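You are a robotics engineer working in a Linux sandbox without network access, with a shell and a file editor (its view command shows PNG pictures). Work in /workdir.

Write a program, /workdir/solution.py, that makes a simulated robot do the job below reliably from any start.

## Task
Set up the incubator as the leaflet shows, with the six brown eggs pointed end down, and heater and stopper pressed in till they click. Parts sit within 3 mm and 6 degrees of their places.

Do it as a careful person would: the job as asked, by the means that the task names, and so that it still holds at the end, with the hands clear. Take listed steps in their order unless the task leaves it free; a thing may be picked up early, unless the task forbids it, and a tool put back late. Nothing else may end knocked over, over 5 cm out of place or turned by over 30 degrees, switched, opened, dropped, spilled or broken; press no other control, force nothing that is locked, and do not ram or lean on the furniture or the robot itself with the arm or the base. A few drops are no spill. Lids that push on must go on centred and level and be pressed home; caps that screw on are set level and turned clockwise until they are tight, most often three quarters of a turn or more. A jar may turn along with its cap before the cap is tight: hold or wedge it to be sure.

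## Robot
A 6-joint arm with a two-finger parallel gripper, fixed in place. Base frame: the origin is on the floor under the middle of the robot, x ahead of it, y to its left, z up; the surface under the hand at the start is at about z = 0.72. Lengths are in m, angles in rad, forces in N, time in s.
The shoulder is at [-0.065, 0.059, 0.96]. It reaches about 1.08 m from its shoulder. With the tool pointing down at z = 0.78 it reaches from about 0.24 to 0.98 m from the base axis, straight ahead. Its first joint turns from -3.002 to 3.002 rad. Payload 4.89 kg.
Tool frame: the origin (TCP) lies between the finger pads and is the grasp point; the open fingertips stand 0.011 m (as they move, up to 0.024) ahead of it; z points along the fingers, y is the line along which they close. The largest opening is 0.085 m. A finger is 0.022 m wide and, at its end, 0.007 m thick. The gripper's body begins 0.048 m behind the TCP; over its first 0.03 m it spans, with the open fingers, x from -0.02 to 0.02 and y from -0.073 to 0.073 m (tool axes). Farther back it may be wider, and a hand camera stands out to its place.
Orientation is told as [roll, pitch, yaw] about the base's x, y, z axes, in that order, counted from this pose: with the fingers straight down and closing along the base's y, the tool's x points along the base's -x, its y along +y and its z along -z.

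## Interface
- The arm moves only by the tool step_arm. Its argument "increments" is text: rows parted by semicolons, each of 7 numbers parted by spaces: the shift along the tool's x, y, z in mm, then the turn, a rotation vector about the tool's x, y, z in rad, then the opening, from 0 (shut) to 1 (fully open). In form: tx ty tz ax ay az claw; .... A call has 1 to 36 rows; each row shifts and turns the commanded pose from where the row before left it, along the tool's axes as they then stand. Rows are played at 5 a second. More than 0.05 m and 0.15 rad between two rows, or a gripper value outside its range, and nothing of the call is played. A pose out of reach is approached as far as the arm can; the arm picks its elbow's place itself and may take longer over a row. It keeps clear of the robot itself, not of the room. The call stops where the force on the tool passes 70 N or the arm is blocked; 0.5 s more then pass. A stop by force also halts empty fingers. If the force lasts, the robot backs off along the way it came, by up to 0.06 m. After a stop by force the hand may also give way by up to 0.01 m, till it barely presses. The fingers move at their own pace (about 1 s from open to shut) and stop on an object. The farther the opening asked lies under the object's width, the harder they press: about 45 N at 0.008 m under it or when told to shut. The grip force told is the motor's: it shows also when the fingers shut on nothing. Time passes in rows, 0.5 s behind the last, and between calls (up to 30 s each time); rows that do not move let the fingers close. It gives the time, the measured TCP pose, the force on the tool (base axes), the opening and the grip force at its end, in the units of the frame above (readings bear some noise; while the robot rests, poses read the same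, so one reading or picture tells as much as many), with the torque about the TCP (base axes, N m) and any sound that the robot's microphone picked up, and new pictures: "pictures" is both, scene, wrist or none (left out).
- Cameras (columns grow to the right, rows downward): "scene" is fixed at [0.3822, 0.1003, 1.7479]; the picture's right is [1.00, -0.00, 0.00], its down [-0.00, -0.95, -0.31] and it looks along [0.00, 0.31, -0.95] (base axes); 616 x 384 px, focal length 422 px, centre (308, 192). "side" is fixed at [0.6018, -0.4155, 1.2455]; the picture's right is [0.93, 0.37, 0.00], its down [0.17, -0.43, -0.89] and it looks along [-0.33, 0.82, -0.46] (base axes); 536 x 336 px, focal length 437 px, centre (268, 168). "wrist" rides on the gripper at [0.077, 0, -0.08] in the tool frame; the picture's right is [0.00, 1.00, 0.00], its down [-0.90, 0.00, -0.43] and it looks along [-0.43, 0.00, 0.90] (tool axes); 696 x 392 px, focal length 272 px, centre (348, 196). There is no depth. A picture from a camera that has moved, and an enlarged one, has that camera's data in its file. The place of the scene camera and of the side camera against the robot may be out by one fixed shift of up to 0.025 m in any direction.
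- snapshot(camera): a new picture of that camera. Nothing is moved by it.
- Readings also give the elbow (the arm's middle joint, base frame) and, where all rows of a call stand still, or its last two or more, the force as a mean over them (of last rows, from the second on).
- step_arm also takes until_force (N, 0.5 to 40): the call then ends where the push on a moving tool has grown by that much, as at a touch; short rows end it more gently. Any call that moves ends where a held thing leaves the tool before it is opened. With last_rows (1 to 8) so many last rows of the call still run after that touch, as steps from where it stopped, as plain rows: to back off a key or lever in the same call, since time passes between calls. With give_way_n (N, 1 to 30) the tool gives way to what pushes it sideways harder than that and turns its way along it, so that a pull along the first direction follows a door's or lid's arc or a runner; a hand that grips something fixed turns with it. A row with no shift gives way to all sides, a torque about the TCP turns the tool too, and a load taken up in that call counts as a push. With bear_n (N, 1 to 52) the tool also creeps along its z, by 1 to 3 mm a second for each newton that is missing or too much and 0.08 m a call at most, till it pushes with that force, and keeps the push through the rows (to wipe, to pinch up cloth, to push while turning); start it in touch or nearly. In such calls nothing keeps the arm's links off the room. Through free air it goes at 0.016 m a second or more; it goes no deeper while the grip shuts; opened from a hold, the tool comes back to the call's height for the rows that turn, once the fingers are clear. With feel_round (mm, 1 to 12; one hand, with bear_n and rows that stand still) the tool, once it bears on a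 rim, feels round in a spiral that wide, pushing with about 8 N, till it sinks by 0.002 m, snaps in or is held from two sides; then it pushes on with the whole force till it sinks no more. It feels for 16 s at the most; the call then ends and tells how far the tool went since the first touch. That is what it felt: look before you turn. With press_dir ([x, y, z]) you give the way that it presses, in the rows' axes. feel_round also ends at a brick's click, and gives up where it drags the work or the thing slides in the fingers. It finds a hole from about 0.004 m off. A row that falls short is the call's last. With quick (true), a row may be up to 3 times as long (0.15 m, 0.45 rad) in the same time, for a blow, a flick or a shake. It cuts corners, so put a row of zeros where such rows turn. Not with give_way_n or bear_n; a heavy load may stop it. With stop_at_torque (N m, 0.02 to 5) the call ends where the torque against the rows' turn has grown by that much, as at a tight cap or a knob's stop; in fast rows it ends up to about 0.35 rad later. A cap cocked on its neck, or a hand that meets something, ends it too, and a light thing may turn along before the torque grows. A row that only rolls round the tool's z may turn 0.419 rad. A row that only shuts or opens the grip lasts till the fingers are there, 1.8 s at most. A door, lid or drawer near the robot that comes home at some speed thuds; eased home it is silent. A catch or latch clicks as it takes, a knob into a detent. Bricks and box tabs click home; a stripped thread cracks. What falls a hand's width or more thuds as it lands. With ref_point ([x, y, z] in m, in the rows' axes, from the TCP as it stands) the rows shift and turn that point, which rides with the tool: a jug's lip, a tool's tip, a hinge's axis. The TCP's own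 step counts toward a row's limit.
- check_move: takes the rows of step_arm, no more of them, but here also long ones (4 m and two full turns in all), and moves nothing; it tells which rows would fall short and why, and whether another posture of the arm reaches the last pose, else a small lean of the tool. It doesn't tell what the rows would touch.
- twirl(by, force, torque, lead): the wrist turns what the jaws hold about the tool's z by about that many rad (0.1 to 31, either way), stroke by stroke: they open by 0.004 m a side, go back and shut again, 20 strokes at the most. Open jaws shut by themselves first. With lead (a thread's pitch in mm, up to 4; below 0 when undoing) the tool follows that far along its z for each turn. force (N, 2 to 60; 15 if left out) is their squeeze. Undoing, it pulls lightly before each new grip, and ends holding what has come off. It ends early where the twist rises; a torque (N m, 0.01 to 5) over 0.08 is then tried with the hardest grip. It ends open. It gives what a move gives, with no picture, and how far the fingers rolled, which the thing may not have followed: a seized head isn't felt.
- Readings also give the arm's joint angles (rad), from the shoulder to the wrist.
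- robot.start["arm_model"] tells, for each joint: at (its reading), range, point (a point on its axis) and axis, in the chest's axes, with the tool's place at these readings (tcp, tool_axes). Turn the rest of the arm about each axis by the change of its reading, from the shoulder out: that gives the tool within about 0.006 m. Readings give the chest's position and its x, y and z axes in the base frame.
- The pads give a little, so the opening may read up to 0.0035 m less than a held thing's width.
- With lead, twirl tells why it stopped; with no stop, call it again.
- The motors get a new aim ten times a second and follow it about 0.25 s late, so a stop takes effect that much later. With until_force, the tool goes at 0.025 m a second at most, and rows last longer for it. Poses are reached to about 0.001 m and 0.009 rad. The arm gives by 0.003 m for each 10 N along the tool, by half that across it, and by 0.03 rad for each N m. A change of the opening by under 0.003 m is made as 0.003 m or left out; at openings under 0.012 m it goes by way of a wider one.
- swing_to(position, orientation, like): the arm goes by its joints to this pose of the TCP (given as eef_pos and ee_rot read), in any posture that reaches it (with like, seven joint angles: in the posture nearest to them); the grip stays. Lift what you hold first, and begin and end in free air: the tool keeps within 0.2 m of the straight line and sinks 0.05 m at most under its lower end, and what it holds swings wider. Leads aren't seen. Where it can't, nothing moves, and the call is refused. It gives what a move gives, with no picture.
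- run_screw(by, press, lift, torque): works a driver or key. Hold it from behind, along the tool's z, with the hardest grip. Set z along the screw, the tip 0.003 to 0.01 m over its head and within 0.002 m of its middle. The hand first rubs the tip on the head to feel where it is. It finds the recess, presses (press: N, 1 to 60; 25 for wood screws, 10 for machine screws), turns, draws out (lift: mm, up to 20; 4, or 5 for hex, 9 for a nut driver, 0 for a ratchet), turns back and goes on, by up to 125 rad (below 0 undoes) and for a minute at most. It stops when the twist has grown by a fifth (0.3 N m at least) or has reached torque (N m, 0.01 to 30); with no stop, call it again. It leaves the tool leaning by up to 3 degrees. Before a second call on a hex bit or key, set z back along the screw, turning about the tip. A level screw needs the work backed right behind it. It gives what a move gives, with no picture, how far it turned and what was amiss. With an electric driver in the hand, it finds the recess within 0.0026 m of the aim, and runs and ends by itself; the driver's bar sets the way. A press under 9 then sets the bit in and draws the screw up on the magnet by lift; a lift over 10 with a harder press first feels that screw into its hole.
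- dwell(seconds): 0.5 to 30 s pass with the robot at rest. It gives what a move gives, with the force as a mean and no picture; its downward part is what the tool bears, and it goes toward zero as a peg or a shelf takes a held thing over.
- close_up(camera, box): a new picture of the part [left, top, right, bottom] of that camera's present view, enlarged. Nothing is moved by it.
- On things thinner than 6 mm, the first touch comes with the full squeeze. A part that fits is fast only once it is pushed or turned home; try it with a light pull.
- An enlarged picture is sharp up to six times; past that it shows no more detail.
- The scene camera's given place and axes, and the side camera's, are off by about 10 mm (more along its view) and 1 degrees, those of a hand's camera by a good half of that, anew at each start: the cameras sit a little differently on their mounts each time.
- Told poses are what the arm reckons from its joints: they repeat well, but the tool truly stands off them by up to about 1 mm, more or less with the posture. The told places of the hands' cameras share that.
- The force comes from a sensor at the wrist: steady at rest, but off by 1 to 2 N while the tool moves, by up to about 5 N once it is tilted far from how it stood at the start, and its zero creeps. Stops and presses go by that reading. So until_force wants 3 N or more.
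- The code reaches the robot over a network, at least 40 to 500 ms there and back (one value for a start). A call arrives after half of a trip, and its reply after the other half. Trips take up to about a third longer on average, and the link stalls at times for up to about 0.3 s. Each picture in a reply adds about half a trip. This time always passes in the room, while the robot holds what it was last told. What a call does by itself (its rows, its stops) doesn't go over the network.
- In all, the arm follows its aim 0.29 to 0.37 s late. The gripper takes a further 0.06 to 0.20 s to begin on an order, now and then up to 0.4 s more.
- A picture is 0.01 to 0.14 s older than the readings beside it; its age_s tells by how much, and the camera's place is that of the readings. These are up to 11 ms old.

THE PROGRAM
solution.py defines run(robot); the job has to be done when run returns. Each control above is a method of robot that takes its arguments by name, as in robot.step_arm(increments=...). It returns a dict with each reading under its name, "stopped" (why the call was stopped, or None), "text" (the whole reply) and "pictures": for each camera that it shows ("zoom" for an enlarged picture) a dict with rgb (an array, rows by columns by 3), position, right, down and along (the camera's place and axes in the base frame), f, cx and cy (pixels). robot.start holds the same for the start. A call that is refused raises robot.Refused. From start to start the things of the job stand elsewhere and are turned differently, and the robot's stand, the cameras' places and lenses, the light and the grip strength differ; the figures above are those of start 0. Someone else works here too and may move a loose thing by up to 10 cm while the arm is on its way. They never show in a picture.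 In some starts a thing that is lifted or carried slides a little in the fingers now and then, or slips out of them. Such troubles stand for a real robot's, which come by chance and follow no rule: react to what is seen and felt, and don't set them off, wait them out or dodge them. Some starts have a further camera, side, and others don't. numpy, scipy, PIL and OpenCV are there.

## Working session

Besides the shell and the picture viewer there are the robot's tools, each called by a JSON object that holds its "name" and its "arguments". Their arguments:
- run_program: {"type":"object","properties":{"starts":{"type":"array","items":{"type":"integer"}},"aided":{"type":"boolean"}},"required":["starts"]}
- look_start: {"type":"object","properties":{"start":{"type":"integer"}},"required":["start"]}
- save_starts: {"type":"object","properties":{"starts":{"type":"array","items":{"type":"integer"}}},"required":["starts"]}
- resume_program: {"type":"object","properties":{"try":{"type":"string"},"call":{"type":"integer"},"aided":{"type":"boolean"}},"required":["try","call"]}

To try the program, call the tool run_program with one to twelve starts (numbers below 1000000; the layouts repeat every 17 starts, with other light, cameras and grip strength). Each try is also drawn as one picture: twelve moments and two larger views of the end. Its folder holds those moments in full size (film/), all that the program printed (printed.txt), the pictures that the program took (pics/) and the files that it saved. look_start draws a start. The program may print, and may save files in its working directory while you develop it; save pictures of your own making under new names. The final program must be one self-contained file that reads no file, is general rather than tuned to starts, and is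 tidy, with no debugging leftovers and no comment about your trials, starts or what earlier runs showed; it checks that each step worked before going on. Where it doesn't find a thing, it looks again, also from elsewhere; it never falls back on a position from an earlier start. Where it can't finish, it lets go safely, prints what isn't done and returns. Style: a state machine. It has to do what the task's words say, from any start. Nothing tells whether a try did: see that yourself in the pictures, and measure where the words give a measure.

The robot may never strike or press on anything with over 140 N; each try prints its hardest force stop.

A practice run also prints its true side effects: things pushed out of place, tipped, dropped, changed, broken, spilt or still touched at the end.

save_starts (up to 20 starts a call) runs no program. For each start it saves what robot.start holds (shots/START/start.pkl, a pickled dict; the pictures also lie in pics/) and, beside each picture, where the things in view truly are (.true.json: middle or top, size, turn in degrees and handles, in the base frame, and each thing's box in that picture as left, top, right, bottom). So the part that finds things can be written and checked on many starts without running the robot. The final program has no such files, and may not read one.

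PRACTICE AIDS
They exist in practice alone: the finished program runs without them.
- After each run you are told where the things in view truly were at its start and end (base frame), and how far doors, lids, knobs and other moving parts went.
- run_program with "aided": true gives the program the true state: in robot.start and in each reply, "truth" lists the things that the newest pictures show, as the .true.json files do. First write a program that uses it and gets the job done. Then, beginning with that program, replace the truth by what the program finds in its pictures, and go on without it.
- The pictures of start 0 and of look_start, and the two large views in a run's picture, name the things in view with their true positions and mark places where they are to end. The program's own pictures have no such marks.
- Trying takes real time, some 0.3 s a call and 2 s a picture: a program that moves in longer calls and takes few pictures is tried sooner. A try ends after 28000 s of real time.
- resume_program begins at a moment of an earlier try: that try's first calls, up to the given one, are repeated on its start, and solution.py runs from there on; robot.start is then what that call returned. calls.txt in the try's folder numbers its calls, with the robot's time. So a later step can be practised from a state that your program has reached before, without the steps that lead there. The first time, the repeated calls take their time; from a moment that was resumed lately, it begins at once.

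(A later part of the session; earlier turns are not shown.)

{"name": "run_program", "arguments": {"starts": [19,21,23,24,25,26,28,30], "aided": true}}

```text
start 19: the program ran to its end; ended at 603 s after 411 calls; force stops 0; side effects: none; picture: runs/020_start19/film.png
truly, at the start (base frame, m): incubator base middle [0.45, 0.377, 0.744], turned -45.0 degrees; blue water pot middle [0.3, 0.291, 0.73], turned 45.0 degrees; blue water pot middle [0.356, 0.243, 0.73], turned 55.0 degrees; stem thermometer middle [0.168, 0.421, 0.737], turned -47.0 degrees; brown egg middle [0.473, 0.185, 0.755], turned -45.0 degrees; brown egg middle [0.52, 0.231, 0.755], turned -45.0 degrees; clear dome middle [0.347, 0.579, 0.77], turned -45.0 degrees; brown egg middle [0.566, 0.185, 0.755], turned -45.0 degrees; brown egg middle [0.584, 0.043, 0.747], turned 109.0 degrees; white egg carrier middle [0.698, 0.252, 0.74], turned -42.0 degrees; brown egg middle [0.613, 0.138, 0.755], turned -45.0 degrees; black drive shaft middle [0.32, 0.409, 0.761], turned -45.0 degrees; brown egg middle [0.451, 0.106, 0.747], turned 148.0 degrees; yellow heater middle [0.162, 0.541, 0.74], turned -146.0 degrees; blue filler stopper middle [0.051, 0.502, 0.73], turned -43.0 degrees; wooden egg stand middle [0.543, 0.161, 0.732], turned -45.0 degrees
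truly, at the end (base frame, m): incubator base middle [0.45, 0.377, 0.744], turned -45.0 degrees; blue water pot middle [0.498, 0.357, 0.742], turned -45.0 degrees; blue water pot middle [0.431, 0.424, 0.742], turned -45.0 degrees; stem thermometer middle [0.464, 0.391, 0.857], turned -46.0 degrees; brown egg middle [0.508, 0.35, 0.788], turned -7.0 degrees; brown egg middle [0.522, 0.408, 0.788], turned -21.0 degrees; clear dome middle [0.465, 0.391, 0.807], turned -71.0 degrees; brown egg middle [0.421, 0.432, 0.788], turned 38.0 degrees; brown egg middle [0.407, 0.373, 0.788], turned -172.0 degrees; white egg carrier middle [0.465, 0.391, 0.776], turned -43.0 degrees; brown egg middle [0.45, 0.332, 0.788], turned -51.0 degrees; black drive shaft middle [0.465, 0.391, 0.771], turned -44.0 degrees; brown egg middle [0.478, 0.449, 0.788], turned 139.0 degrees; yellow heater middle [0.465, 0.391, 0.863], turned 144.0 degrees; blue filler stopper middle [0.4, 0.284, 0.771], turned -80.0 degrees; incubator parts board middle [0.24, 0.45, 0.743], turned -45.0 degrees
water pot sits [-0.   0.1  0.1] off, tilt 0.0 yaw 0.5, support 0.89
water pot sits [0.6 0.3 0.4] off, tilt 0.0 yaw -0.9, support 0.92
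drive shaft sits [ 0.1 -0.1 -0.1] off, tilt 0.0 yaw -0.5, support 0.93
egg carrier sits [ 0.3 -0.5  0.7] off, tilt 0.0 yaw 0.5, support 0.92
egg sits [-0.4  0.2 -0.2] off, tilt 0.2 yaw 2.2, support 0.98
grasp: a move ended early (lost)
egg sits [-0.4 -0.4  0.2] off, tilt 0.0 yaw -3.7, support 0.93
egg sits [ 0.  -0.4 -0.5] off, tilt 0.0 yaw 1.8, support 0.99
egg sits [-0.3  0.3 -0.4] off, tilt 0.0 yaw 1.9, support 0.98
egg sits [-0.2 -0.2 -0.4] off, tilt 0.0 yaw 1.8, support 1.00
egg sits [-0.3 -0.3 -0.5] off, tilt 0.0 yaw 2.8, support 1.00
dome sits [-0.   0.1 -0.7] off, tilt 0.0 yaw 1.7, support 0.91
heater sits [-0.3  0.2  1.9] off, tilt 0.0 yaw -0.2, support 0.93
heater sits [-0.5  0.1  0.5] off, tilt 0.0 yaw -0.7, support 0.98
thermometer sits [ 1.  -0.4 -0.5] off, tilt 0.0 yaw -5.7, support 0.96
stopper sits [0.1 0.  1.2] off, tilt 0.0 yaw -0.4, support 1.00
stopper sits [-0.2  0.1 -0.2] off, tilt 0.0 yaw -0.7, support 1.00
TRUTH [('base', 0), ('pot', 0), ('pot', 0), ('thermometer', 0), ('egg', 0), ('egg', 7), ('dome', 0), ('egg', 0), ('egg', 0), ('carrier', 0), ('egg', 2), ('shaft', 0), ('egg', 2), ('heater', 0), ('stopper', 0), ('board', 0)]

start 21: the program ran to its end; ended at 531 s after 341 calls; force stops 0; side effects: hatch brown egg3 on the floor; picture: runs/020_start21/film.png
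truly, at the start (base frame, m): incubator base middle [0.521, 0.448, 0.744], turned -45.0 degrees; blue water pot middle [0.348, 0.35, 0.73], turned 47.0 degrees; blue water pot middle [0.432, 0.302, 0.73], turned -50.0 degrees; stem thermometer middle [0.289, 0.503, 0.743], turned -143.0 degrees; brown egg middle [0.501, 0.182, 0.747], turned -70.0 degrees; brown egg middle [0.59, 0.302, 0.755], turned -45.0 degrees; clear dome middle [0.412, 0.655, 0.77], turned -45.0 degrees; brown egg middle [0.637, 0.255, 0.755], turned -45.0 degrees; brown egg middle [0.636, 0.091, 0.747], turned 49.0 degrees; white egg carrier middle [0.739, 0.357, 0.74], turned -45.0 degrees; brown egg middle [0.789, 0.226, 0.747], turned -159.0 degrees; black drive shaft middle [0.391, 0.48, 0.761], turned -45.0 degrees; brown egg middle [0.573, 0.128, 0.747], turned -158.0 degrees; yellow heater middle [0.255, 0.588, 0.742], turned 90.0 degrees; blue filler stopper middle [0.193, 0.511, 0.73], turned 24.0 degrees; wooden egg stand middle [0.614, 0.232, 0.732], turned -45.0 degrees
truly, at the end (base frame, m): incubator base middle [0.521, 0.448, 0.744], turned -45.0 degrees; blue water pot middle [0.57, 0.428, 0.742], turned -45.0 degrees; blue water pot middle [0.501, 0.495, 0.742], turned 135.0 degrees; stem thermometer middle [0.289, 0.503, 0.743], turned -143.0 degrees; brown egg middle [0.481, 0.487, 0.788], turned 20.0 degrees; brown egg middle [0.584, 0.496, 0.788], turned 7.0 degrees; clear dome middle [0.412, 0.655, 0.77], turned -45.0 degrees; brown egg middle [0.486, 0.427, 0.788], turned -14.0 degrees; brown egg middle [0.587, 0.397, 0.782], turned 113.0 degrees; white egg carrier middle [0.535, 0.462, 0.776], turned -25.0 degrees; brown egg middle [0.59, 0.439, 0.787], turned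 -78.0 degrees; black drive shaft middle [0.535, 0.462, 0.771], turned -37.0 degrees; brown egg middle [0.603, -0.85, 0.02], turned -153.0 degrees; yellow heater middle [0.255, 0.588, 0.742], turned 91.0 degrees; blue filler stopper middle [0.193, 0.511, 0.73], turned 24.0 degrees; wooden egg stand middle [0.614, 0.233, 0.732], turned -45.0 degrees
water pot sits [0.2 0.4 0.4] off, tilt 0.0 yaw 0.1, support 0.92
the water pot has slid 4 mm in the fingers
water pot sits [0.1 0.4 0.8] off, tilt 0.0 yaw -0.6, support 0.92
something has changed near the drive shaft
the drive shaft has slid 3 mm in the fingers
drive shaft sits [-0.5  0.1  0. ] off, tilt 0.0 yaw -0.1, support 0.93
egg carrier sits [ 0.1 -0.1  0.8] off, tilt 0.0 yaw -0.2, support 0.92
egg sits [ 0.2  0.3 -0.5] off, tilt 0.0 yaw 0.2, support 0.98
egg sits [ 0.3  0.  -1.3] off, tilt 0.0 yaw 2.1, support 1.00
something has changed near the egg
egg sits [-0.1 -0.2 -0. ] off, tilt 0.2 yaw 2.8, support 1.00
egg sits [ 0.9 -1.8 -5.2] off, tilt 0.1 yaw 0.9, support 0.99
the egg sits badly
grasp: a move ended early (lost)
the egg has slid 4 mm in the fingers
the egg is not to be seen in its seat
the egg is not where it was
gave up: too many tries (egg 4)
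TRUTH [('base', 0), ('pot', 0), ('pot', 0), ('thermometer', 90), ('egg', 0), ('egg', 0), ('dome', 0), ('egg', 0), ('egg', 107), ('carrier', 0), ('egg', 27), ('shaft', 0), ('egg', 81), ('heater', 0), ('stopper', 0), ('stand', 0)]

start 23: the program ran to its end; ended at 662 s after 399 calls; force stops 0; side effects: none; picture: runs/020_start23/film.png
truly, at the start (base frame, m): incubator base middle [0.634, 0.481, 0.744], turned -45.0 degrees; blue water pot middle [0.489, 0.406, 0.73], turned -135.0 degrees; blue water pot middle [0.533, 0.332, 0.73], turned -61.0 degrees; stem thermometer middle [0.301, 0.563, 0.737], turned -119.0 degrees; brown egg middle [0.584, 0.273, 0.747], turned -110.0 degrees; brown egg middle [0.696, 0.337, 0.755], turned -45.0 degrees; clear dome middle [0.501, 0.713, 0.77], turned -44.0 degrees; brown egg middle [0.743, 0.291, 0.755], turned -45.0 degrees; brown egg middle [0.719, 0.11, 0.747], turned 118.0 degrees; white egg carrier middle [0.865, 0.427, 0.74], turned -46.0 degrees; brown egg middle [0.877, 0.232, 0.747], turned -48.0 degrees; black drive shaft middle [0.497, 0.516, 0.761], turned -45.0 degrees; brown egg middle [0.696, 0.244, 0.755], turned -45.0 degrees; yellow heater middle [0.371, 0.503, 0.739], turned 92.0 degrees; blue filler stopper middle [0.256, 0.62, 0.73], turned -121.0 degrees; incubator parts board middle [0.417, 0.556, 0.743], turned -45.0 degrees
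truly, at the end (base frame, m): incubator base middle [0.634, 0.481, 0.744], turned -45.0 degrees; blue water pot middle [0.682, 0.46, 0.742], turned 135.0 degrees; blue water pot middle [0.614, 0.528, 0.742], turned -45.0 degrees; stem thermometer middle [0.648, 0.495, 0.857], turned -52.0 degrees; brown egg middle [0.692, 0.454, 0.788], turned -82.0 degrees; brown egg middle [0.59, 0.478, 0.788], turned -9.0 degrees; clear dome middle [0.648, 0.495, 0.807], turned -70.0 degrees; brown egg middle [0.705, 0.513, 0.788], turned -24.0 degrees; brown egg middle [0.661, 0.554, 0.788], turned 99.0 degrees; white egg carrier middle [0.648, 0.495, 0.776], turned -43.0 degrees; brown egg middle [0.634, 0.437, 0.788], turned -71.0 degrees; black drive shaft middle [0.648, 0.495, 0.771], turned -44.0 degrees; brown egg middle [0.604, 0.536, 0.788], turned 20.0 degrees; yellow heater middle [0.648, 0.495, 0.863], turned 65.0 degrees; blue filler stopper middle [0.584, 0.387, 0.771], turned -141.0 degrees; incubator parts board middle [0.417, 0.556, 0.743], turned -45.0 degrees
water pot sits [ 0.4 -0.   0.4] off, tilt 0.0 yaw 0.4, support 0.92
water pot sits [-0.   0.6  0.5] off, tilt 0.0 yaw -0.1, support 0.92
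drive shaft sits [0.4 0.3 0.1] off, tilt 0.0 yaw 0.1, support 0.90
egg carrier sits [-0.3  0.1  0.7] off, tilt 0.0 yaw 0.1, support 0.97
egg sits [-0.2 -0.1  0.3] off, tilt 0.0 yaw -0.0, support 1.00
egg sits [-0.4 -0.1 -0.9] off, tilt 0.0 yaw 3.8, support 0.99
egg sits [ 0.  -0.4 -0.1] off, tilt 0.1 yaw -2.1, support 1.00
egg sits [ 0.1 -0.3 -1.1] off, tilt 0.0 yaw -0.7, support 0.99
egg sits [ 0.  -0.  -0.6] off, tilt 0.0 yaw -2.3, support 1.00
egg sits [-0.5 -0.3 -0.2] off, tilt 0.0 yaw 1.7, support 1.00
dome sits [-0.  -0.1 -0. ] off, tilt 0.0 yaw 2.4, support 0.91
heater sits [0.6 0.8 1.7] off, tilt 0.0 yaw -1.5, support 0.93
heater sits [0.5 0.3 0.3] off, tilt 0.0 yaw -0.9, support 0.99
thermometer sits [-0.4  0.3  0. ] off, tilt 0.0 yaw 7.6, support 0.98
thermometer sits [ 0.  -0.1 -0.5] off, tilt 0.0 yaw 2.6, support 0.93
thermometer sits [ 0.   0.2 -0.5] off, tilt 0.0 yaw 3.0, support 0.95
stopper sits [ 0.3 -0.   1.5] off, tilt 0.0 yaw -0.6, support 0.99
stopper sits [-0.1 -0.2 -0.2] off, tilt 0.0 yaw 4.5, support 0.99
TRUTH [('base', 0), ('pot', 0), ('pot', 0), ('thermometer', 0), ('egg', 0), ('egg', 0), ('dome', 0), ('egg', 0), ('egg', 0), ('carrier', 0), ('egg', 1), ('shaft', 0), ('egg', 0), ('heater', 0), ('stopper', 0), ('board', 0)]

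start 24: the program ran to its end; ended at 656 s after 474 calls; force stops 0; side effects: none; picture: runs/020_start24/film.png
truly, at the start (base frame, m): incubator base middle [0.415, 0.483, 0.744], turned -45.0 degrees; blue water pot middle [0.268, 0.376, 0.73], turned 42.0 degrees; blue water pot middle [0.336, 0.34, 0.73], turned 48.0 degrees; stem thermometer middle [0.108, 0.499, 0.737], turned 123.0 degrees; brown egg middle [0.438, 0.291, 0.755], turned -45.0 degrees; brown egg middle [0.484, 0.337, 0.755], turned -45.0 degrees; clear dome middle [0.32, 0.722, 0.77], turned -53.0 degrees; brown egg middle [0.531, 0.291, 0.755], turned -45.0 degrees; brown egg middle [0.46, 0.169, 0.747], turned -159.0 degrees; white egg carrier middle [0.655, 0.382, 0.74], turned -25.0 degrees; brown egg middle [0.615, 0.183, 0.747], turned 33.0 degrees; black drive shaft middle [0.29, 0.53, 0.761], turned -46.0 degrees; brown egg middle [0.484, 0.244, 0.755], turned -45.0 degrees; yellow heater middle [0.2, 0.617, 0.742], turned -160.0 degrees; blue filler stopper middle [0.142, 0.546, 0.731], turned -109.0 degrees; wooden egg stand middle [0.508, 0.267, 0.732], turned -45.0 degrees
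truly, at the end (base frame, m): incubator base middle [0.415, 0.483, 0.744], turned -45.0 degrees; blue water pot middle [0.395, 0.531, 0.742], turned 135.0 degrees; blue water pot middle [0.463, 0.463, 0.742], turned -45.0 degrees; stem thermometer middle [0.43, 0.498, 0.857], turned -49.0 degrees; brown egg middle [0.473, 0.457, 0.788], turned -47.0 degrees; brown egg middle [0.444, 0.556, 0.788], turned 2.0 degrees; clear dome middle [0.43, 0.498, 0.807], turned -63.0 degrees; brown egg middle [0.415, 0.44, 0.788], turned -29.0 degrees; brown egg middle [0.372, 0.482, 0.788], turned -55.0 degrees; white egg carrier middle [0.43, 0.498, 0.776], turned 16.0 degrees; brown egg middle [0.488, 0.515, 0.788], turned 135.0 degrees; black drive shaft middle [0.429, 0.498, 0.771], turned -44.0 degrees; brown egg middle [0.387, 0.54, 0.788], turned -45.0 degrees; yellow heater middle [0.43, 0.498, 0.863], turned 169.0 degrees; blue filler stopper middle [0.364, 0.39, 0.771], turned 116.0 degrees; incubator parts board middle [0.211, 0.572, 0.743], turned -46.0 degrees
the water pot does not go in
the water pot has slid 3 mm in the fingers
water pot sits [0.3 0.3 0.4] off, tilt 0.0 yaw 0.3, support 0.91
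water pot sits [-0.2 -0.4  0.5] off, tilt 0.0 yaw -0.6, support 0.88
the drive shaft has slid 3 mm in the fingers
drive shaft sits [-0.1  0.3 -0.3] off, tilt 0.0 yaw -0.3, support 0.92
egg carrier sits [0.3 0.3 1.1] off, tilt 0.0 yaw 0.3, support 0.95
egg sits [ 0.3  0.4 -0.1] off, tilt 0.0 yaw -0.7, support 1.00
egg sits [ 0.   0.5 -0.2] off, tilt 0.0 yaw 1.6, support 0.98
egg sits [-0.3 -0.  -0.4] off, tilt 0.0 yaw -0.2, support 0.99
egg sits [ 0.3  0.2 -0.7] off, tilt 0.0 yaw 3.8, support 1.00
egg sits [ 0.6 -0.  -0.7] off, tilt 0.0 yaw 0.2, support 0.99
egg sits [ 0.5  0.2 -0.7] off, tilt 0.0 yaw 5.0, support 1.00
dome sits [-0.4 -0.1 -0.3] off, tilt 0.0 yaw 0.5, support 0.92
heater sits [-0.2  0.8  1.7] off, tilt 0.0 yaw -2.3, support 0.96
heater sits [-0.5  1.3  0.4] off, tilt 0.0 yaw -2.8, support 0.99
thermometer sits [ 0.6 -0.2 -0.1] off, tilt 0.0 yaw -16.0, support 0.95
thermometer sits [ 0.4 -0.  -0.4] off, tilt 0.0 yaw -6.4, support 0.92
thermometer sits [ 0.4 -0.1 -0.5] off, tilt 0.0 yaw 0.4, support 0.96
something has changed near the stopper
stopper sits [-0.3 -0.5  1.1] off, tilt 0.0 yaw -0.4, support 1.00
stopper sits [ 0.  -0.3 -0. ] off, tilt 0.0 yaw -1.2, support 1.00
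TRUTH [('base', 0), ('pot', 0), ('pot', 0), ('thermometer', 0), ('egg', 0), ('egg', 0), ('dome', 0), ('egg', 0), ('egg', 0), ('carrier', 0), ('egg', 0), ('shaft', 1), ('egg', 0), ('heater', 0), ('stopper', 0), ('board', 0)]

start 25: the program ran to its end; ended at 617 s after 396 calls; force stops 0; side effects: none; picture: runs/020_start25/film.png
truly, at the start (base frame, m): incubator base middle [0.553, 0.471, 0.744], turned -45.0 degrees; blue water pot middle [0.39, 0.379, 0.73], turned 11.0 degrees; blue water pot middle [0.452, 0.33, 0.73], turned -59.0 degrees; stem thermometer middle [0.34, 0.437, 0.731], turned -77.0 degrees; brown egg middle [0.502, 0.268, 0.747], turned 127.0 degrees; brown egg middle [0.627, 0.646, 0.747], turned -57.0 degrees; clear dome middle [0.445, 0.707, 0.77], turned -41.0 degrees; brown egg middle [0.672, 0.291, 0.755], turned -45.0 degrees; brown egg middle [0.721, 0.17, 0.747], turned 138.0 degrees; white egg carrier middle [0.776, 0.405, 0.74], turned -47.0 degrees; brown egg middle [0.761, 0.211, 0.747], turned 47.0 degrees; black drive shaft middle [0.426, 0.515, 0.761], turned -45.0 degrees; brown egg middle [0.553, 0.206, 0.747], turned -26.0 degrees; yellow heater middle [0.241, 0.534, 0.736], turned 60.0 degrees; blue filler stopper middle [0.38, 0.477, 0.736], turned -45.0 degrees; oak stave middle [0.088, 0.815, 0.778], turned 45.0 degrees
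truly, at the end (base frame, m): incubator base middle [0.553, 0.471, 0.744], turned -45.0 degrees; blue water pot middle [0.602, 0.451, 0.742], turned -45.0 degrees; blue water pot middle [0.534, 0.52, 0.742], turned -45.0 degrees; stem thermometer middle [0.34, 0.437, 0.731], turned -77.0 degrees; brown egg middle [0.609, 0.443, 0.788], turned 124.0 degrees; brown egg middle [0.551, 0.428, 0.788], turned -72.0 degrees; clear dome middle [0.569, 0.486, 0.807], turned -62.0 degrees; brown egg middle [0.584, 0.543, 0.788], turned -31.0 degrees; brown egg middle [0.626, 0.501, 0.788], turned -126.0 degrees; white egg carrier middle [0.567, 0.485, 0.776], turned -46.0 degrees; brown egg middle [0.525, 0.528, 0.788], turned 62.0 degrees; black drive shaft middle [0.568, 0.486, 0.771], turned -46.0 degrees; brown egg middle [0.509, 0.47, 0.788], turned 77.0 degrees; yellow heater middle [0.569, 0.486, 0.863], turned 27.0 degrees; blue filler stopper middle [0.38, 0.477, 0.736], turned -45.0 degrees; iron hoop middle [0.204, 0.751, 0.73], turned -45.0 degrees
water pot sits [0.3 0.3 0.3] off, tilt 0.0 yaw 0.1, support 0.95
water pot sits [ 0.4 -0.2  0.5] off, tilt 0.0 yaw -0.2, support 0.89
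the drive shaft has slid 4 mm in the fingers
drive shaft sits [ 0.1 -0.2 -0.2] off, tilt 0.0 yaw 0.6, support 0.91
egg carrier sits [-0.4 -0.1  0.8] off, tilt 0.0 yaw -0.5, support 0.96
egg sits [-0.3 -0.9  0. ] off, tilt 0.4 yaw 4.9, support 1.00
egg sits [-0.1 -0.1 -0.9] off, tilt 0.0 yaw 1.3, support 1.00
egg sits [-0.5  0.2 -0.8] off, tilt 0.0 yaw 1.2, support 1.00
egg sits [ 0.2 -0.5 -1. ] off, tilt 0.0 yaw -1.7, support 1.00
egg sits [-0.2 -0.1 -0.7] off, tilt 0.0 yaw 0.1, support 1.00
egg sits [ 0.3  0.6 -0.8] off, tilt 0.0 yaw -1.6, support 0.98
dome sits [-0.1  0.3 -0.3] off, tilt 0.0 yaw -0.6, support 0.91
heater sits [0.1 1.1 2. ] off, tilt 0.0 yaw -0.8, support 0.94
heater sits [0.  1.2 0.9] off, tilt 0.0 yaw -3.7, support 0.99
the thermometer is not where it was
the thermometer is not where it was
the thermometer is not where it was
the thermometer is not where it was
the thermometer is not where it was
the thermometer is not where it was
the thermometer is not where it was
the thermometer is not where it was
gave up: too many tries (thermometer 1)
TRUTH [('base', 0), ('pot', 0), ('pot', 0), ('thermometer', 76), ('egg', 0), ('egg', 0), ('dome', 0), ('egg', 0), ('egg', 0), ('carrier', 0), ('egg', 0), ('shaft', 0), ('egg', 0), ('heater', 0), ('stopper', 0), ('hoop', 0)]

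start 26: the program ran to its end; ended at 722 s after 430 calls; force stops 0; side effects: none; picture: runs/020_start26/film.png
truly, at the start (base frame, m): incubator base middle [0.592, 0.448, 0.744], turned -45.0 degrees; blue water pot middle [0.431, 0.353, 0.73], turned 46.0 degrees; blue water pot middle [0.5, 0.309, 0.73], turned 34.0 degrees; stem thermometer middle [0.421, 0.462, 0.743], turned 37.0 degrees; brown egg middle [0.539, 0.225, 0.747], turned -166.0 degrees; brown egg middle [0.661, 0.302, 0.755], turned -45.0 degrees; clear dome middle [0.497, 0.655, 0.77], turned -46.0 degrees; brown egg middle [0.708, 0.255, 0.755], turned -45.0 degrees; brown egg middle [0.684, 0.087, 0.747], turned -54.0 degrees; white egg carrier middle [0.815, 0.358, 0.74], turned -45.0 degrees; brown egg middle [0.831, 0.189, 0.747], turned -127.0 degrees; black drive shaft middle [0.462, 0.48, 0.761], turned -45.0 degrees; brown egg middle [0.617, 0.151, 0.747], turned -88.0 degrees; yellow heater middle [0.264, 0.504, 0.736], turned -44.0 degrees; blue filler stopper middle [0.352, 0.453, 0.731], turned 132.0 degrees; wooden egg stand middle [0.684, 0.232, 0.732], turned -45.0 degrees
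truly, at the end (base frame, m): incubator base middle [0.592, 0.448, 0.744], turned -45.0 degrees; blue water pot middle [0.639, 0.428, 0.742], turned -45.0 degrees; blue water pot middle [0.572, 0.496, 0.742], turned -45.0 degrees; stem thermometer middle [0.417, 0.466, 0.737], turned 45.0 degrees; brown egg middle [0.563, 0.503, 0.788], turned -103.0 degrees; brown egg middle [0.548, 0.446, 0.788], turned -14.0 degrees; clear dome middle [0.606, 0.462, 0.807], turned -57.0 degrees; brown egg middle [0.663, 0.477, 0.788], turned -15.0 degrees; brown egg middle [0.59, 0.403, 0.788], turned -67.0 degrees; white egg carrier middle [0.606, 0.461, 0.776], turned -45.0 degrees; brown egg middle [0.621, 0.519, 0.788], turned -142.0 degrees; black drive shaft middle [0.606, 0.461, 0.771], turned -45.0 degrees; brown egg middle [0.648, 0.419, 0.788], turned -49.0 degrees; yellow heater middle [0.606, 0.462, 0.863], turned -69.0 degrees; blue filler stopper middle [0.352, 0.453, 0.731], turned 132.0 degrees; iron hoop middle [0.239, 0.716, 0.73], turned -45.0 degrees
water pot sits [-0.7 -0.6  0.1] off, tilt 0.0 yaw -0.1, support 0.89
water pot sits [-0.1  0.5  0.4] off, tilt 0.0 yaw -0.3, support 0.94
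drive shaft sits [-0.2 -0.3 -0.4] off, tilt 0.0 yaw -0.1, support 0.91
egg carrier sits [0.4 0.  1.1] off, tilt 0.0 yaw 0.1, support 0.89
egg sits [-0.1  0.1 -0.8] off, tilt 0.1 yaw 1.7, support 1.00
egg sits [-0.   0.2 -1. ] off, tilt 0.0 yaw 1.7, support 0.98
egg sits [-0.3  0.1 -0.1] off, tilt 0.1 yaw 1.6, support 0.99
egg sits [-0.3  0.2 -1.1] off, tilt 0.0 yaw -6.6, support 1.00
egg sits [ 0.2 -0.  -0.5] off, tilt 0.0 yaw 3.1, support 1.00
egg sits [-0.3  0.3 -1. ] off, tilt 0.0 yaw -3.7, support 1.00
dome sits [ 0.1 -0.2 -0.2] off, tilt 0.0 yaw -0.5, support 0.84
heater sits [0.2 0.1 1.5] off, tilt 0.0 yaw -0.3, support 0.93
heater sits [0.1 0.2 0.5] off, tilt 0.0 yaw 0.3, support 0.97
found no way to take the thermometer
found no way to take the thermometer
grasp: a move ended early (lost)
grasp: the fingers met something at the thermometer
found no way to take the thermometer
found no way to take the thermometer
the thermometer is not where it was
the thermometer is not where it was
gave up: too many tries (thermometer 1)
TRUTH [('base', 0), ('pot', 0), ('pot', 0), ('thermometer', 76), ('egg', 0), ('egg', 0), ('dome', 0), ('egg', 0), ('egg', 1), ('carrier', 0), ('egg', 2), ('shaft', 0), ('egg', 0), ('heater', 0), ('stopper', 60), ('hoop', 0)]

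start 28: the program ran to its end; ended at 763 s after 518 calls; force stops 0; side effects: none; picture: runs/020_start28/film.png
truly, at the start (base frame, m): incubator base middle [0.486, 0.412, 0.744], turned -45.0 degrees; blue water pot middle [0.567, 0.56, 0.73], turned 54.0 degrees; blue water pot middle [0.371, 0.278, 0.73], turned 40.0 degrees; stem thermometer middle [0.269, 0.346, 0.737], turned 176.0 degrees; brown egg middle [0.454, 0.165, 0.747], turned 60.0 degrees; brown egg middle [0.555, 0.267, 0.755], turned -45.0 degrees; clear dome middle [0.393, 0.624, 0.77], turned -50.0 degrees; brown egg middle [0.602, 0.22, 0.755], turned -45.0 degrees; brown egg middle [0.585, 0.059, 0.747], turned -25.0 degrees; white egg carrier middle [0.715, 0.322, 0.74], turned -46.0 degrees; brown egg middle [0.73, 0.155, 0.747], turned 128.0 degrees; black drive shaft middle [0.356, 0.445, 0.761], turned -45.0 degrees; brown egg middle [0.555, 0.173, 0.755], turned -45.0 degrees; yellow heater middle [0.238, 0.465, 0.742], turned 41.0 degrees; blue filler stopper middle [0.131, 0.476, 0.73], turned 7.0 degrees; incubator parts board middle [0.276, 0.485, 0.743], turned -45.0 degrees
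truly, at the end (base frame, m): incubator base middle [0.486, 0.412, 0.744], turned -45.0 degrees; blue water pot middle [0.535, 0.392, 0.742], turned -45.0 degrees; blue water pot middle [0.467, 0.461, 0.742], turned -45.0 degrees; stem thermometer middle [0.5, 0.427, 0.857], turned -45.0 degrees; brown egg middle [0.542, 0.383, 0.788], turned 128.0 degrees; brown egg middle [0.558, 0.441, 0.788], turned -12.0 degrees; clear dome middle [0.5, 0.427, 0.807], turned -74.0 degrees; brown egg middle [0.442, 0.411, 0.788], turned -24.0 degrees; brown egg middle [0.517, 0.484, 0.788], turned -66.0 degrees; white egg carrier middle [0.5, 0.426, 0.776], turned -46.0 degrees; brown egg middle [0.484, 0.368, 0.788], turned 115.0 degrees; black drive shaft middle [0.5, 0.426, 0.771], turned -45.0 degrees; brown egg middle [0.459, 0.469, 0.788], turned 4.0 degrees; yellow heater middle [0.5, 0.427, 0.863], turned 24.0 degrees; blue filler stopper middle [0.435, 0.319, 0.771], turned -20.0 degrees; incubator parts board middle [0.276, 0.483, 0.743], turned -45.0 degrees
water pot sits [0.8 0.7 0. ] off, tilt 0.5 yaw 0.1, support 0.98
the water pot has slid 3 mm in the fingers
the water pot has slid 11 mm in the fingers
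the water pot does not go in
water pot sits [0.1 0.8 0.3] off, tilt 0.0 yaw -0.1, support 0.89
drive shaft sits [ 0.3  0.3 -0.4] off, tilt 0.0 yaw 0.0, support 0.90
egg carrier sits [ 0.2 -0.1  0.9] off, tilt 0.0 yaw -0.1, support 0.95
egg sits [ 0.1  0.2 -0.2] off, tilt 0.1 yaw -1.6, support 1.00
egg sits [-0.1 -0.1 -0.4] off, tilt 0.0 yaw -2.1, support 1.00
the egg has slid 3 mm in the fingers
egg sits [ 0.2  0.1 -0.4] off, tilt 0.0 yaw -1.3, support 0.98
egg sits [-0.3 -0.2 -0.7] off, tilt 0.0 yaw 0.9, support 1.00
egg sits [-0.6  0.1 -0.9] off, tilt 0.0 yaw -1.0, support 1.00
egg sits [ 0.1  0.3 -0.2] off, tilt 0.0 yaw -2.6, support 0.99
dome sits [-0.2 -0.  -0.2] off, tilt 0.0 yaw -3.7, support 0.91
the heater does not go in
heater sits [ 0.2 -0.4  1.5] off, tilt 0.0 yaw -1.8, support 0.91
heater sits [ 0.1 -0.7  0.4] off, tilt 0.0 yaw 0.6, support 0.97
grasp: the fingers met something at the thermometer
thermometer sits [-0.2 -0.2 -0.7] off, tilt 0.0 yaw 5.7, support 0.98
thermometer sits [ 0.4 -0.5 -0.7] off, tilt 0.0 yaw 2.9, support 0.91
stopper sits [0.1 0.4 1.4] off, tilt 0.0 yaw -0.1, support 0.99
stopper sits [0.1 0.5 0.2] off, tilt 0.0 yaw 0.8, support 1.00
TRUTH [('base', 0), ('pot', 0), ('pot', 0), ('thermometer', 0), ('egg', 0), ('egg', 0), ('dome', 0), ('egg', 0), ('egg', 1), ('carrier', 0), ('egg', 0), ('shaft', 0), ('egg', 1), ('heater', 0), ('stopper', 0), ('board', 0)]

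start 30: the program ran to its end; ended at 768 s after 394 calls; force stops 0; side effects: none; picture: runs/020_start30/film.png
truly, at the start (base frame, m): incubator base middle [0.556, 0.483, 0.744], turned -45.0 degrees; blue water pot middle [0.416, 0.391, 0.73], turned 41.0 degrees; blue water pot middle [0.459, 0.33, 0.73], turned 40.0 degrees; stem thermometer middle [0.331, 0.44, 0.737], turned -163.0 degrees; brown egg middle [0.507, 0.27, 0.747], turned -17.0 degrees; brown egg middle [0.626, 0.337, 0.755], turned -45.0 degrees; clear dome middle [0.452, 0.695, 0.77], turned -50.0 degrees; brown egg middle [0.672, 0.291, 0.755], turned -45.0 degrees; brown egg middle [0.736, 0.169, 0.747], turned -74.0 degrees; white egg carrier middle [0.779, 0.388, 0.74], turned -50.0 degrees; brown egg middle [0.719, 0.244, 0.755], turned -45.0 degrees; black drive shaft middle [0.426, 0.516, 0.761], turned -45.0 degrees; brown egg middle [0.563, 0.225, 0.747], turned 5.0 degrees; yellow heater middle [0.317, 0.578, 0.742], turned 23.0 degrees; blue filler stopper middle [0.221, 0.564, 0.73], turned -1.0 degrees; wooden egg stand middle [0.649, 0.267, 0.732], turned -45.0 degrees
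truly, at the end (base frame, m): incubator base middle [0.556, 0.483, 0.744], turned -45.0 degrees; blue water pot middle [0.604, 0.463, 0.742], turned -45.0 degrees; blue water pot middle [0.537, 0.53, 0.742], turned -45.0 degrees; stem thermometer middle [0.331, 0.44, 0.737], turned -163.0 degrees; brown egg middle [0.616, 0.456, 0.788], turned -10.0 degrees; brown egg middle [0.558, 0.438, 0.788], turned -17.0 degrees; clear dome middle [0.452, 0.696, 0.77], turned -51.0 degrees; brown egg middle [0.584, 0.555, 0.788], turned -14.0 degrees; brown egg middle [0.393, 0.6, 0.743], turned -109.0 degrees; white egg carrier middle [0.571, 0.497, 0.776], turned -43.0 degrees; brown egg middle [0.528, 0.538, 0.789], turned -4.0 degrees; black drive shaft middle [0.571, 0.497, 0.771], turned -43.0 degrees; brown egg middle [0.495, 0.512, 0.785], turned -109.0 degrees; yellow heater middle [0.317, 0.578, 0.742], turned 23.0 degrees; blue filler stopper middle [0.221, 0.564, 0.73], turned -1.0 degrees; wooden egg stand middle [0.649, 0.268, 0.732], turned -45.0 degrees
water pot sits [-0.3  0.5  0.3] off, tilt 0.0 yaw 0.2, support 0.90
water pot sits [-0.3  0.5  0.3] off, tilt 0.0 yaw -0.2, support 0.91
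the drive shaft has slid 3 mm in the fingers
drive shaft sits [-0.4  0.1 -0.2] off, tilt 0.0 yaw 0.4, support 0.93
egg carrier sits [ 0.3 -0.3  0.8] off, tilt 0.0 yaw -0.4, support 0.95
egg sits [-0.3  0.1  0.2] off, tilt 0.4 yaw 5.7, support 1.00
egg sits [-0.3 -0.4 -0.4] off, tilt 0.0 yaw -3.9, support 1.00
egg sits [-0.4 -0.2  0.1] off, tilt 0.0 yaw 0.2, support 1.00
egg sits [-2.8 -3.1  0.4] off, tilt 12.6 yaw -4.4, support 0.99
the egg sits badly
insert: a move ended early (lost)
the egg has slid 5 mm in the fingers
the egg has slid 12 mm in the fingers
egg sits [ 1.5 -2.7  0.5] off, tilt 10.3 yaw -11.4, support 0.95
the egg sits badly
egg sits [0.3 0.7 0.5] off, tilt 0.0 yaw -1.2, support 0.98
found no way to take the egg
found no way to take the egg
found no way to take the egg
found no way to take the egg
found no way to take the egg
the egg is not where it was
found no way to take the egg
gave up: too many tries (egg 5)
TRUTH [('base', 0), ('pot', 0), ('pot', 0), ('thermometer', 90), ('egg', 0), ('egg', 0), ('dome', 0), ('egg', 0), ('egg', 81), ('carrier', 0), ('egg', 2), ('shaft', 1), ('egg', 133), ('heater', 0), ('stopper', 0), ('stand', 0)]
```

```bash
cd /workdir && grep -n "" runs/020_start21/log.txt | sed -n '/something has changed near the egg/,$p' | cut -c1-230 | head -120
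```

```text
148:  >> something has changed near the egg
149:SURVEY call190 t283 egg w85.3/0 
150:CHOOSE call198 t293 egg w85.3/0 
151:INSPECT call198 t293 egg w85.3/0 
152:   fit#238 egg sup 1.00 seen 1.00 at [501.44 181.98 748.18] moved [0.47 0.05 1.04] tilt 0.0 turned [ 0.   -0.    1.99]
153:GRASP call201 t304 egg w85.3/0 lean0 o56 g41.6/12
154:   fit#239 egg sup 0.99 seen 1.00 at [501.47 181.92 748.22] moved [ 0.04 -0.05  0.04] tilt 0.0 turned [-0.    0.   -1.32]
155:   fit#240 egg sup 1.00 seen 1.00 at [501.49 181.87 748.29] moved [ 0.02 -0.05  0.07] tilt 0.0 turned [-0.    0.   -0.81]
156:   call205 t311 {'until_force': 5} pos [502.3 182.  760.4] F [-1.5, 0.3, 0.2] w56.1/0 
157:CARRY call210 t318 egg w41.1/14 
158:INSERT call212 t322 egg w40.5/12 
159:   load#241 [1.00 [-0.    0.35  0.57] -0.0] [1.00 [-1.2   0.34  1.77] 2.9] slide 0.7
160:   fit#242 base sup 0.74 seen 0.25 at [522.39 447.54 744.53] moved [ 0.17 -0.35  0.11] tilt 0.2 turned [-0. -0. -0.]
161:   fit#243 base sup 0.74 seen 0.24 at [522.39 447.54 744.61] moved [-0.   -0.01  0.08] tilt 0.2 turned [-0.   -0.    0.01]
162:   fit#244 egg carrier sup 0.55 seen 0.54 at [536.38 462.08 777.47] moved [-0.24  0.04  0.02] tilt 0.4 turned [-0.16 -0.58 -0.05]
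163:   fit#245 egg carrier sup 0.55 seen 0.54 at [536.37 462.08 777.49] moved [-0.01  0.    0.02] tilt 0.4 turned [-0.   -0.02 -0.01]
164:   call218 t330 {'until_force': 7} pos [494.3 503.7 802. ] F [-0.8, 0.5, -0.5] w40.5/12 
165:RELEASE call218 t330 egg w40.5/12 
166:VERIFY call220 t334 egg w49.6/0 
167:   fit#246 base sup 0.92 seen 0.28 at [522.1  447.77 744.56] moved [-0.29  0.23 -0.05] tilt 0.2 turned [0.   0.   0.01]
168:   fit#247 base sup 0.92 seen 0.28 at [522.1  447.77 744.52] moved [ 0.    0.   -0.04] tilt 0.2 turned [-0.  0.  0.]
169:   fit#248 egg carrier sup 0.61 seen 0.63 at [535.75 463.29 777.52] moved [-0.34  0.98  0.1 ] tilt 3.3 turned [-1.93 -2.32  0.1 ]
170:   fit#249 egg carrier sup 0.66 seen 0.63 at [535.67 463.41 777.64] moved [-0.08  0.12  0.12] tilt 3.9 turned [-0.37 -0.4  -0.04]
171:   fit#250 egg sup 1.00 seen 0.95 at [492.79 506.03 785.55] moved [-0.01 -0.31  0.  ] tilt 3.9 turned [-0.   -0.    2.81]
172:  >> egg sits [-0.1 -0.2 -0. ] off, tilt 0.2 yaw 2.8, support 1.00
173:CHOOSE call224 t336 egg w85.3/0 
174:INSPECT call224 t336 egg w85.3/0 
175:   fit#251 egg sup 1.00 seen 1.00 at [790.29 225.83 748.21] moved [ 0.31 -0.31  0.18] tilt 0.0 turned [-0.   -0.   -0.53]
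176:GRASP call227 t340 egg w85.3/0 lean0 o56 g41.6/12
177:   fit#252 egg sup 0.99 seen 1.00 at [790.13 225.9  748.23] moved [-0.15  0.07  0.02] tilt 0.0 turned [-0.    0.   -1.03]
178:   fit#253 egg sup 0.98 seen 1.00 at [789.92 225.96 748.39] moved [-0.21  0.06  0.15] tilt 0.0 turned [-0.   -0.    0.22]
179:   call231 t348 {'until_force': 5} pos [790.2 226.2 760.8] F [-0.6, -0.4, 0.3] w56.4/0 
180:CARRY call234 t352 egg w40.8/16 
181:INSERT call236 t356 egg w40.8/16 
182:   load#254 [0.98 [-0.01  0.67  0.35] 0.0] [1.00 [-1.21  0.65  1.54] 3.1] slide 0.8
183:   fit#255 base sup 0.78 seen 0.40 at [521.9  447.91 744.46] moved [-0.2   0.14 -0.1 ] tilt 0.2 turned [-0.   -0.    0.03]
184:   fit#256 base sup 0.80 seen 0.40 at [521.89 447.91 744.39] moved [-0.01 -0.   -0.08] tilt 0.2 turned [-0.   -0.    0.03]
185:   fit#257 egg carrier sup 0.68 seen 0.37 at [535.26 462.98 777.47] moved [-0.19 -0.59  0.01] tilt 4.1 turned [-0.34 -0.    0.16]
186:   fit#258 egg carrier sup 0.69 seen 0.37 at [535.26 462.96 777.48] moved [-0.   -0.02  0.01] tilt 4.2 turned [-0.02 -0.01  0.  ]
187:   call242 t364 {'until_force': 7} pos [576.2 421.7 805.8] F [0.5, 0.3, -0.3] w40.8/16 
188:RELEASE call242 t364 egg w40.8/16 
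189:VERIFY call244 t367 egg w50.0/0 
190:   fit#259 base sup 0.87 seen 0.27 at [522.24 447.58 744.37] moved [ 0.35 -0.33 -0.02] tilt 0.2 turned [-0.   -0.   -0.01]
191:   fit#260 base sup 0.87 seen 0.27 at [522.25 447.57 744.34] moved [ 0.01 -0.01 -0.02] tilt 0.2 turned [-0. -0.  0.]
192:   fit#261 egg carrier sup 0.42 seen 0.45 at [536.77 461.97 777.44] moved [ 1.17 -0.66 -0.01] tilt 0.1 turned [ 2.98  2.7  -0.72]
193:   fit#262 egg carrier sup 0.40 seen 0.45 at [536.81 461.9  777.43] moved [ 0.04 -0.07 -0.01] tilt 0.1 turned [ 0.12  0.2  -0.  ]
194:   fit#263 egg sup 0.99 seen 0.91 at [579.   419.31 788.72] moved [ 1.54 -1.77 -5.04] tilt 4.2 turned [0.   0.   0.92]
195:  >> egg sits [ 0.9 -1.8 -5.2] off, tilt 0.1 yaw 0.9, support 0.99
196:  >> the egg sits badly
197:CHOOSE call248 t370 egg w84.7/0 
198:INSPECT call248 t370 egg w84.7/0 
199:   fit#264 egg sup 1.00 seen 1.00 at [573.59 127.72 748.1 ] moved [ 0.55 -0.25  0.03] tilt 0.0 turned [-0.    0.    0.82]
200:GRASP call251 t374 egg w84.7/0 lean0 o56 g41.6/12
201:   fit#265 egg sup 1.00 seen 1.00 at [573.44 127.67 748.2 ] moved [-0.15 -0.05  0.11] tilt 0.0 turned [-0.    0.    0.64]
202:   fit#266 egg sup 1.00 seen 1.00 at [573.22 127.63 748.39] moved [-0.22 -0.04  0.19] tilt 0.0 turned [-0.   -0.    1.27]
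203:   call255 t381 {'until_force': 5} pos [573.8 127.5 759.9] F [-0.2, 0.3, 0.3] w56.1/0 
204:   call258 t386 {} pos [573.5 127.4 789.8] F [-0.3, -0.2, -0.4] w38.1/0 stopped in row 6: the held thing left the tool; the commanded pose is now the measured one
205:  >> grasp: a move ended early (lost)
206:RECOVER call258 t386 egg w38.1/0 
207:   call259 t388 {} pos [573.6 127.4 789.8] F [-0.2, -0.3, -0.7] w56.1/0 heard: thud
208:   call260 t390 {} pos [573.4 127.3 834.6] F [-0.1, 0.2, -0.4] w56.1/0 heard: thud, thud
209:SURVEY call260 t390 egg w56.1/0 
210:CHOOSE call268 t400 egg w84.7/0 
211:INSPECT call268 t400 egg w84.7/0 
212:   fit#292 egg sup 0.86 seen 1.00 at [603.63  69.53 740.71] moved [ 2.59 -2.14  0.19] tilt 81.0 turned [ 0.   -0.   33.73]
213:GRASP call271 t410 egg w84.7/0 lean40 o56 g41.6/6
214:   fit#293 egg sup 0.98 seen 1.00 at [604.08  69.74 740.94] moved [0.45 0.21 0.23] tilt 101.2 turned [-4.34 19.94 -0.66]
215:   fit#294 egg sup 0.97 seen 1.00 at [604.01  69.75 740.72] moved [-0.07  0.01 -0.22] tilt 101.2 turned [-0.   -0.   -0.27]
216:   call275 t419 {'until_force': 5} pos [619.5  74.7 747.8] F [0.3, 0.4, -0.9] w56.1/0 
217:CARRY call278 t424 egg w40.8/14 
218:INSERT call280 t429 egg w40.8/14 
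219:   load#295 [0.88 [ 0.27 -0.08  0.34] -0.0] [0.98 [-0.91  0.04  1.59] 3.9] slide 3.6
220:  >> the egg has slid 4 mm in the fingers
221:   fit#296 base sup 0.73 seen 0.21 at [521.78 447.8  744.5 ] moved [-0.46  0.22  0.13] tilt 0.2 turned [0.   0.   0.02]
222:   fit#297 base sup 0.74 seen 0.21 at [521.78 447.79 744.59] moved [ 0.   -0.    0.09] tilt 0.2 turned [0.   0.   0.01]
223:   fit#298 egg carrier sup 0.55 seen 0.57 at [536.24 461.69 777.61] moved [ 1.1  -1.16 -0.07] tilt 0.5 turned [2.58 2.74 0.3 ]
224:   fit#299 egg carrier sup 0.57 seen 0.56 at [536.24 461.71 777.59] moved [ 0.01  0.02 -0.02] tilt 0.3 turned [0.11 0.08 0.03]
225:   call284 t435 {'until_force': 7} pos [573.6 408.7 801.6] F [-1.7, -1.7, 3.2] w37.1/1 
226:RELEASE call284 t435 egg w37.1/1 
227:VERIFY call286 t439 egg w50.0/0 
228:   fit#300 base sup 0.67 seen 0.26 at [522.29 447.75 744.57] moved [ 0.51 -0.04 -0.02] tilt 0.2 turned [-0.    0.   -0.01]
229:   fit#301 base sup 0.68 seen 0.26 at [522.31 447.75 744.54] moved [ 0.02  0.01 -0.02] tilt 0.2 turned [-0.  0. -0.]
230:   fit#302 egg carrier sup 0.21 seen 0.43 at [536.46 461.71 777.58] moved [-0.31  0.04  0.04] tilt 0.3 turned [ 0.66 -0.05 -1.06]
231:   fit#303 egg carrier sup 0.21 seen 0.43 at [536.54 461.73 777.59] moved [0.07 0.02 0.01] tilt 0.2 turned [-0.15  0.02 -0.38]
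232:   fit#304 egg sup 0.21 seen 0.88 at [581.65 420.39 793.59] moved [2.05 0.68 3.8 ] tilt 0.3 turned [-0.   -0.   -0.16]
233:  >> the egg is not to be seen in its seat
234:SURVEY call290 t442 egg w85.3/0 
235:CHOOSE call298 t454 egg w85.3/0 
236:SURVEY call298 t454 egg w85.3/0 
237:CHOOSE call306 t468 egg w85.3/0 
238:SURVEY call306 t468 egg w85.3/0 
239:CHOOSE call314 t482 egg w85.3/0 
240:SURVEY call314 t482 egg w85.3/0 
241:CHOOSE call322 t497 egg w85.3/0 
242:INSPECT call322 t497 egg w85.3/0 
243:   fit#394 egg sup 0.22 seen 1.00 at [973.82 340.25 741.17] moved [ 6.96 -0.62 -1.13] tilt 81.0 turned [ 0.   -0.   -1.83]
244:  >> the egg is not where it was
245:SURVEY call325 t505 egg w85.3/0 
246:CHOOSE call333 t516 egg w85.3/0 
247:SURVEY call333 t516 egg w85.3/0 
248:CHOOSE call341 t530 egg w85.3/0 
249:  >> gave up: too many tries (egg 4)
250:  >> TRUTH [('base', 0), ('pot', 0), ('pot', 0), ('thermometer', 90), ('egg', 0), ('egg', 0), ('dome', 0), ('egg', 0), ('egg', 107), ('carrier', 0), ('egg', 27), ('shaft', 0), ('egg', 81), ('heater', 0), ('stopper', 0), ('stan
```

View /workdir/runs/020_start21/film.png

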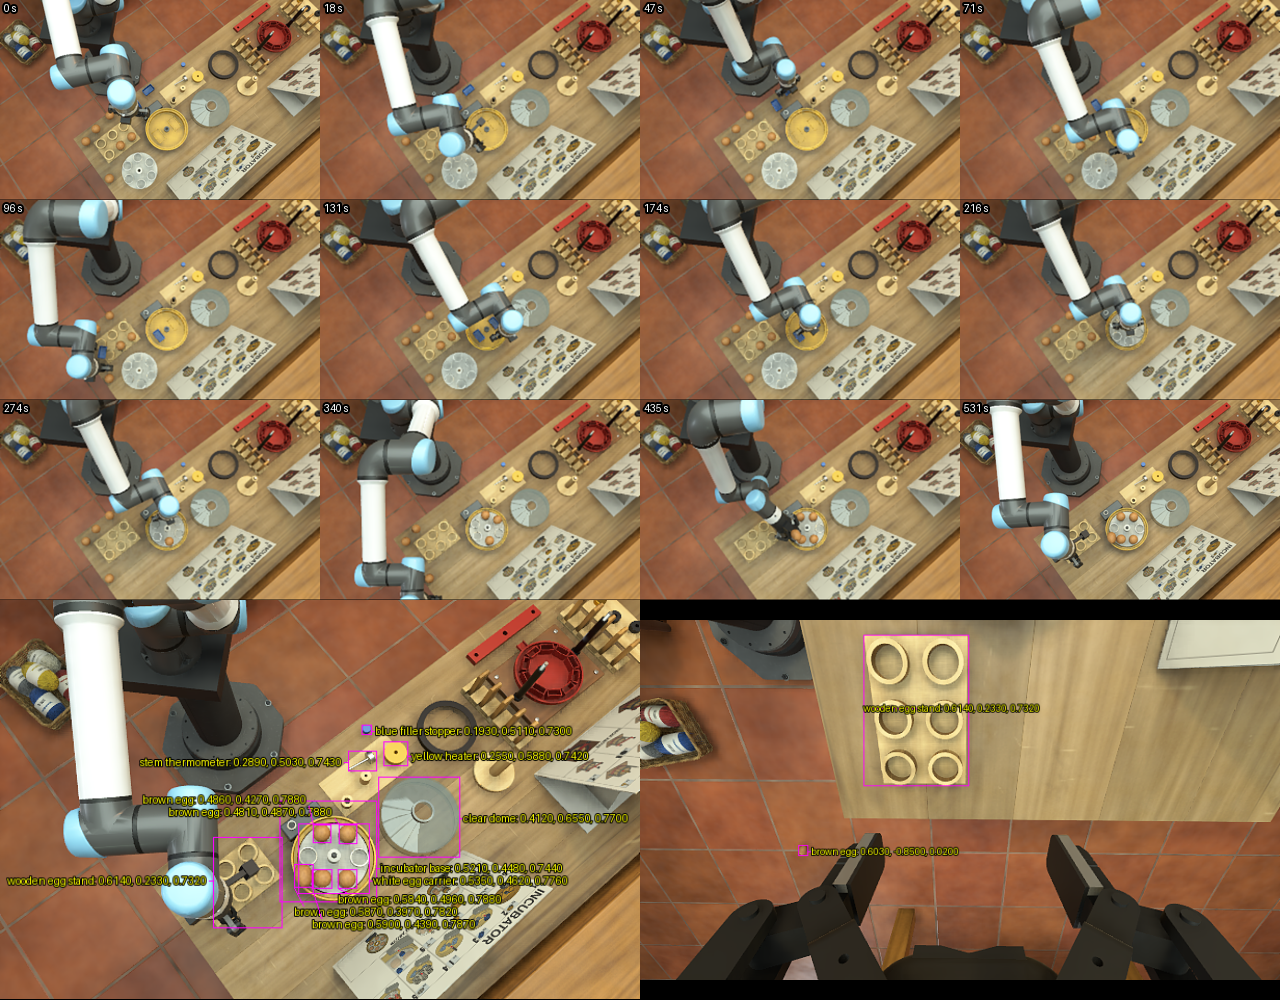

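```bash
cd /workdir && for d in runs/019_* runs/020_*; do echo == $d; grep -B5 "left the tool" $d/log.txt | grep -E "GRASP|call[0-9]+ t[0-9]+ \{|CARRY|INSERT" | cut -c1-170; done; sed -n '252,259p' runs/020_start21/calls.txt | cut -c1-300
```

```text
== runs/019_start0
GRASP call135 t205 egg w85.0/0 lean0 o56 g41.6/12
   call139 t213 {'until_force': 5} pos [449.1 301.7 767.5] F [-0.1, -0.8, 0.9] w56.2/0 
   call142 t217 {} pos [448.9 301.6 797.3] F [-0.3, 0.0, 0.8] w38.5/0 stopped in row 6: the held thing left the tool; the commanded pose is now the measured one
GRASP call155 t242 egg w85.3/0 lean0 o56 g41.6/6
   call159 t249 {'until_force': 5} pos [450.4 302.5 775.6] F [-0.7, -0.6, 1.1] w56.5/0 
   call163 t255 {} pos [449.2 301.7 804.3] F [0.1, -0.4, 0.3] w37.4/0 stopped in row 6: the held thing left the tool; the commanded pose is now the measured one
GRASP call198 t314 egg w85.0/0 lean0 o56 g41.6/6
   call202 t322 {'until_force': 5} pos [497.4 252.  774.2] F [-0.5, -0.2, 1.0] w56.2/0 
   call206 t328 {} pos [496.4 252.1 804.4] F [-0.5, 0.0, -0.3] w38.5/0 stopped in row 6: the held thing left the tool; the commanded pose is now the measured one
GRASP call309 t487 dome w85.3/0 lean0 o66 g52.4/6.5
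   call313 t493 {'until_force': 5} pos [283.1 665.1 827.9] F [-1.3, -0.6, 1.9] w66.2/0 
CARRY call316 t498 dome w51.1/36 
   call318 t500 {} pos [308.5 618.  947.5] F [-0.6, 0.3, 1.3] w42.8/0 stopped in row 4: the held thing left the tool; the commanded pose is now the measured one
== runs/019_start1
== runs/020_start19
GRASP call139 t206 egg w85.3/0 lean0 o56 g41.6/6
   call143 t213 {'until_force': 5} pos [519.9 231.2 774.6] F [0.0, 0.2, 0.5] w56.5/0 
   call146 t218 {} pos [519.9 231.2 803. ] F [-0.4, -0.9, 0.0] w38.4/0 stopped in row 6: the held thing left the tool; the commanded pose is now the measured one
== runs/020_start21
GRASP call251 t374 egg w84.7/0 lean0 o56 g41.6/12
   call255 t381 {'until_force': 5} pos [573.8 127.5 759.9] F [-0.2, 0.3, 0.3] w56.1/0 
   call258 t386 {} pos [573.5 127.4 789.8] F [-0.3, -0.2, -0.4] w38.1/0 stopped in row 6: the held thing left the tool; the commanded pose is now the measured one
== runs/020_start23
== runs/020_start24
== runs/020_start25
== runs/020_start26
GRASP call350 t508 thermometer w84.8/0 lean90 o42 g34/8
   call354 t540 {'until_force': 5} pos [435.  435.9 757.6] F [0.5, -0.5, 0.3] w42.0/0 
   call359 t547 {} pos [435.7 436.6 785.2] F [0.2, -0.6, -0.2] w26.4/0 stopped in row 6: the held thing left the tool; the commanded pose is now the measured one
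== runs/020_start28
== runs/020_start30
   call234 t328 {'until_force': 7} pos [526.3 541.9 816.1] F [-1.2, -0.5, 1.5] w38.9/2 stopped in row 6: the held thing left the tool; the commanded pose is now the measu
252 375.6 s check_move
253 377.6 s step_arm
254 377.7 s close_up
255 381.3 s step_arm
256 382.3 s step_arm
257 384.1 s step_arm
258 386.1 s step_arm
259 387.9 s step_arm
```

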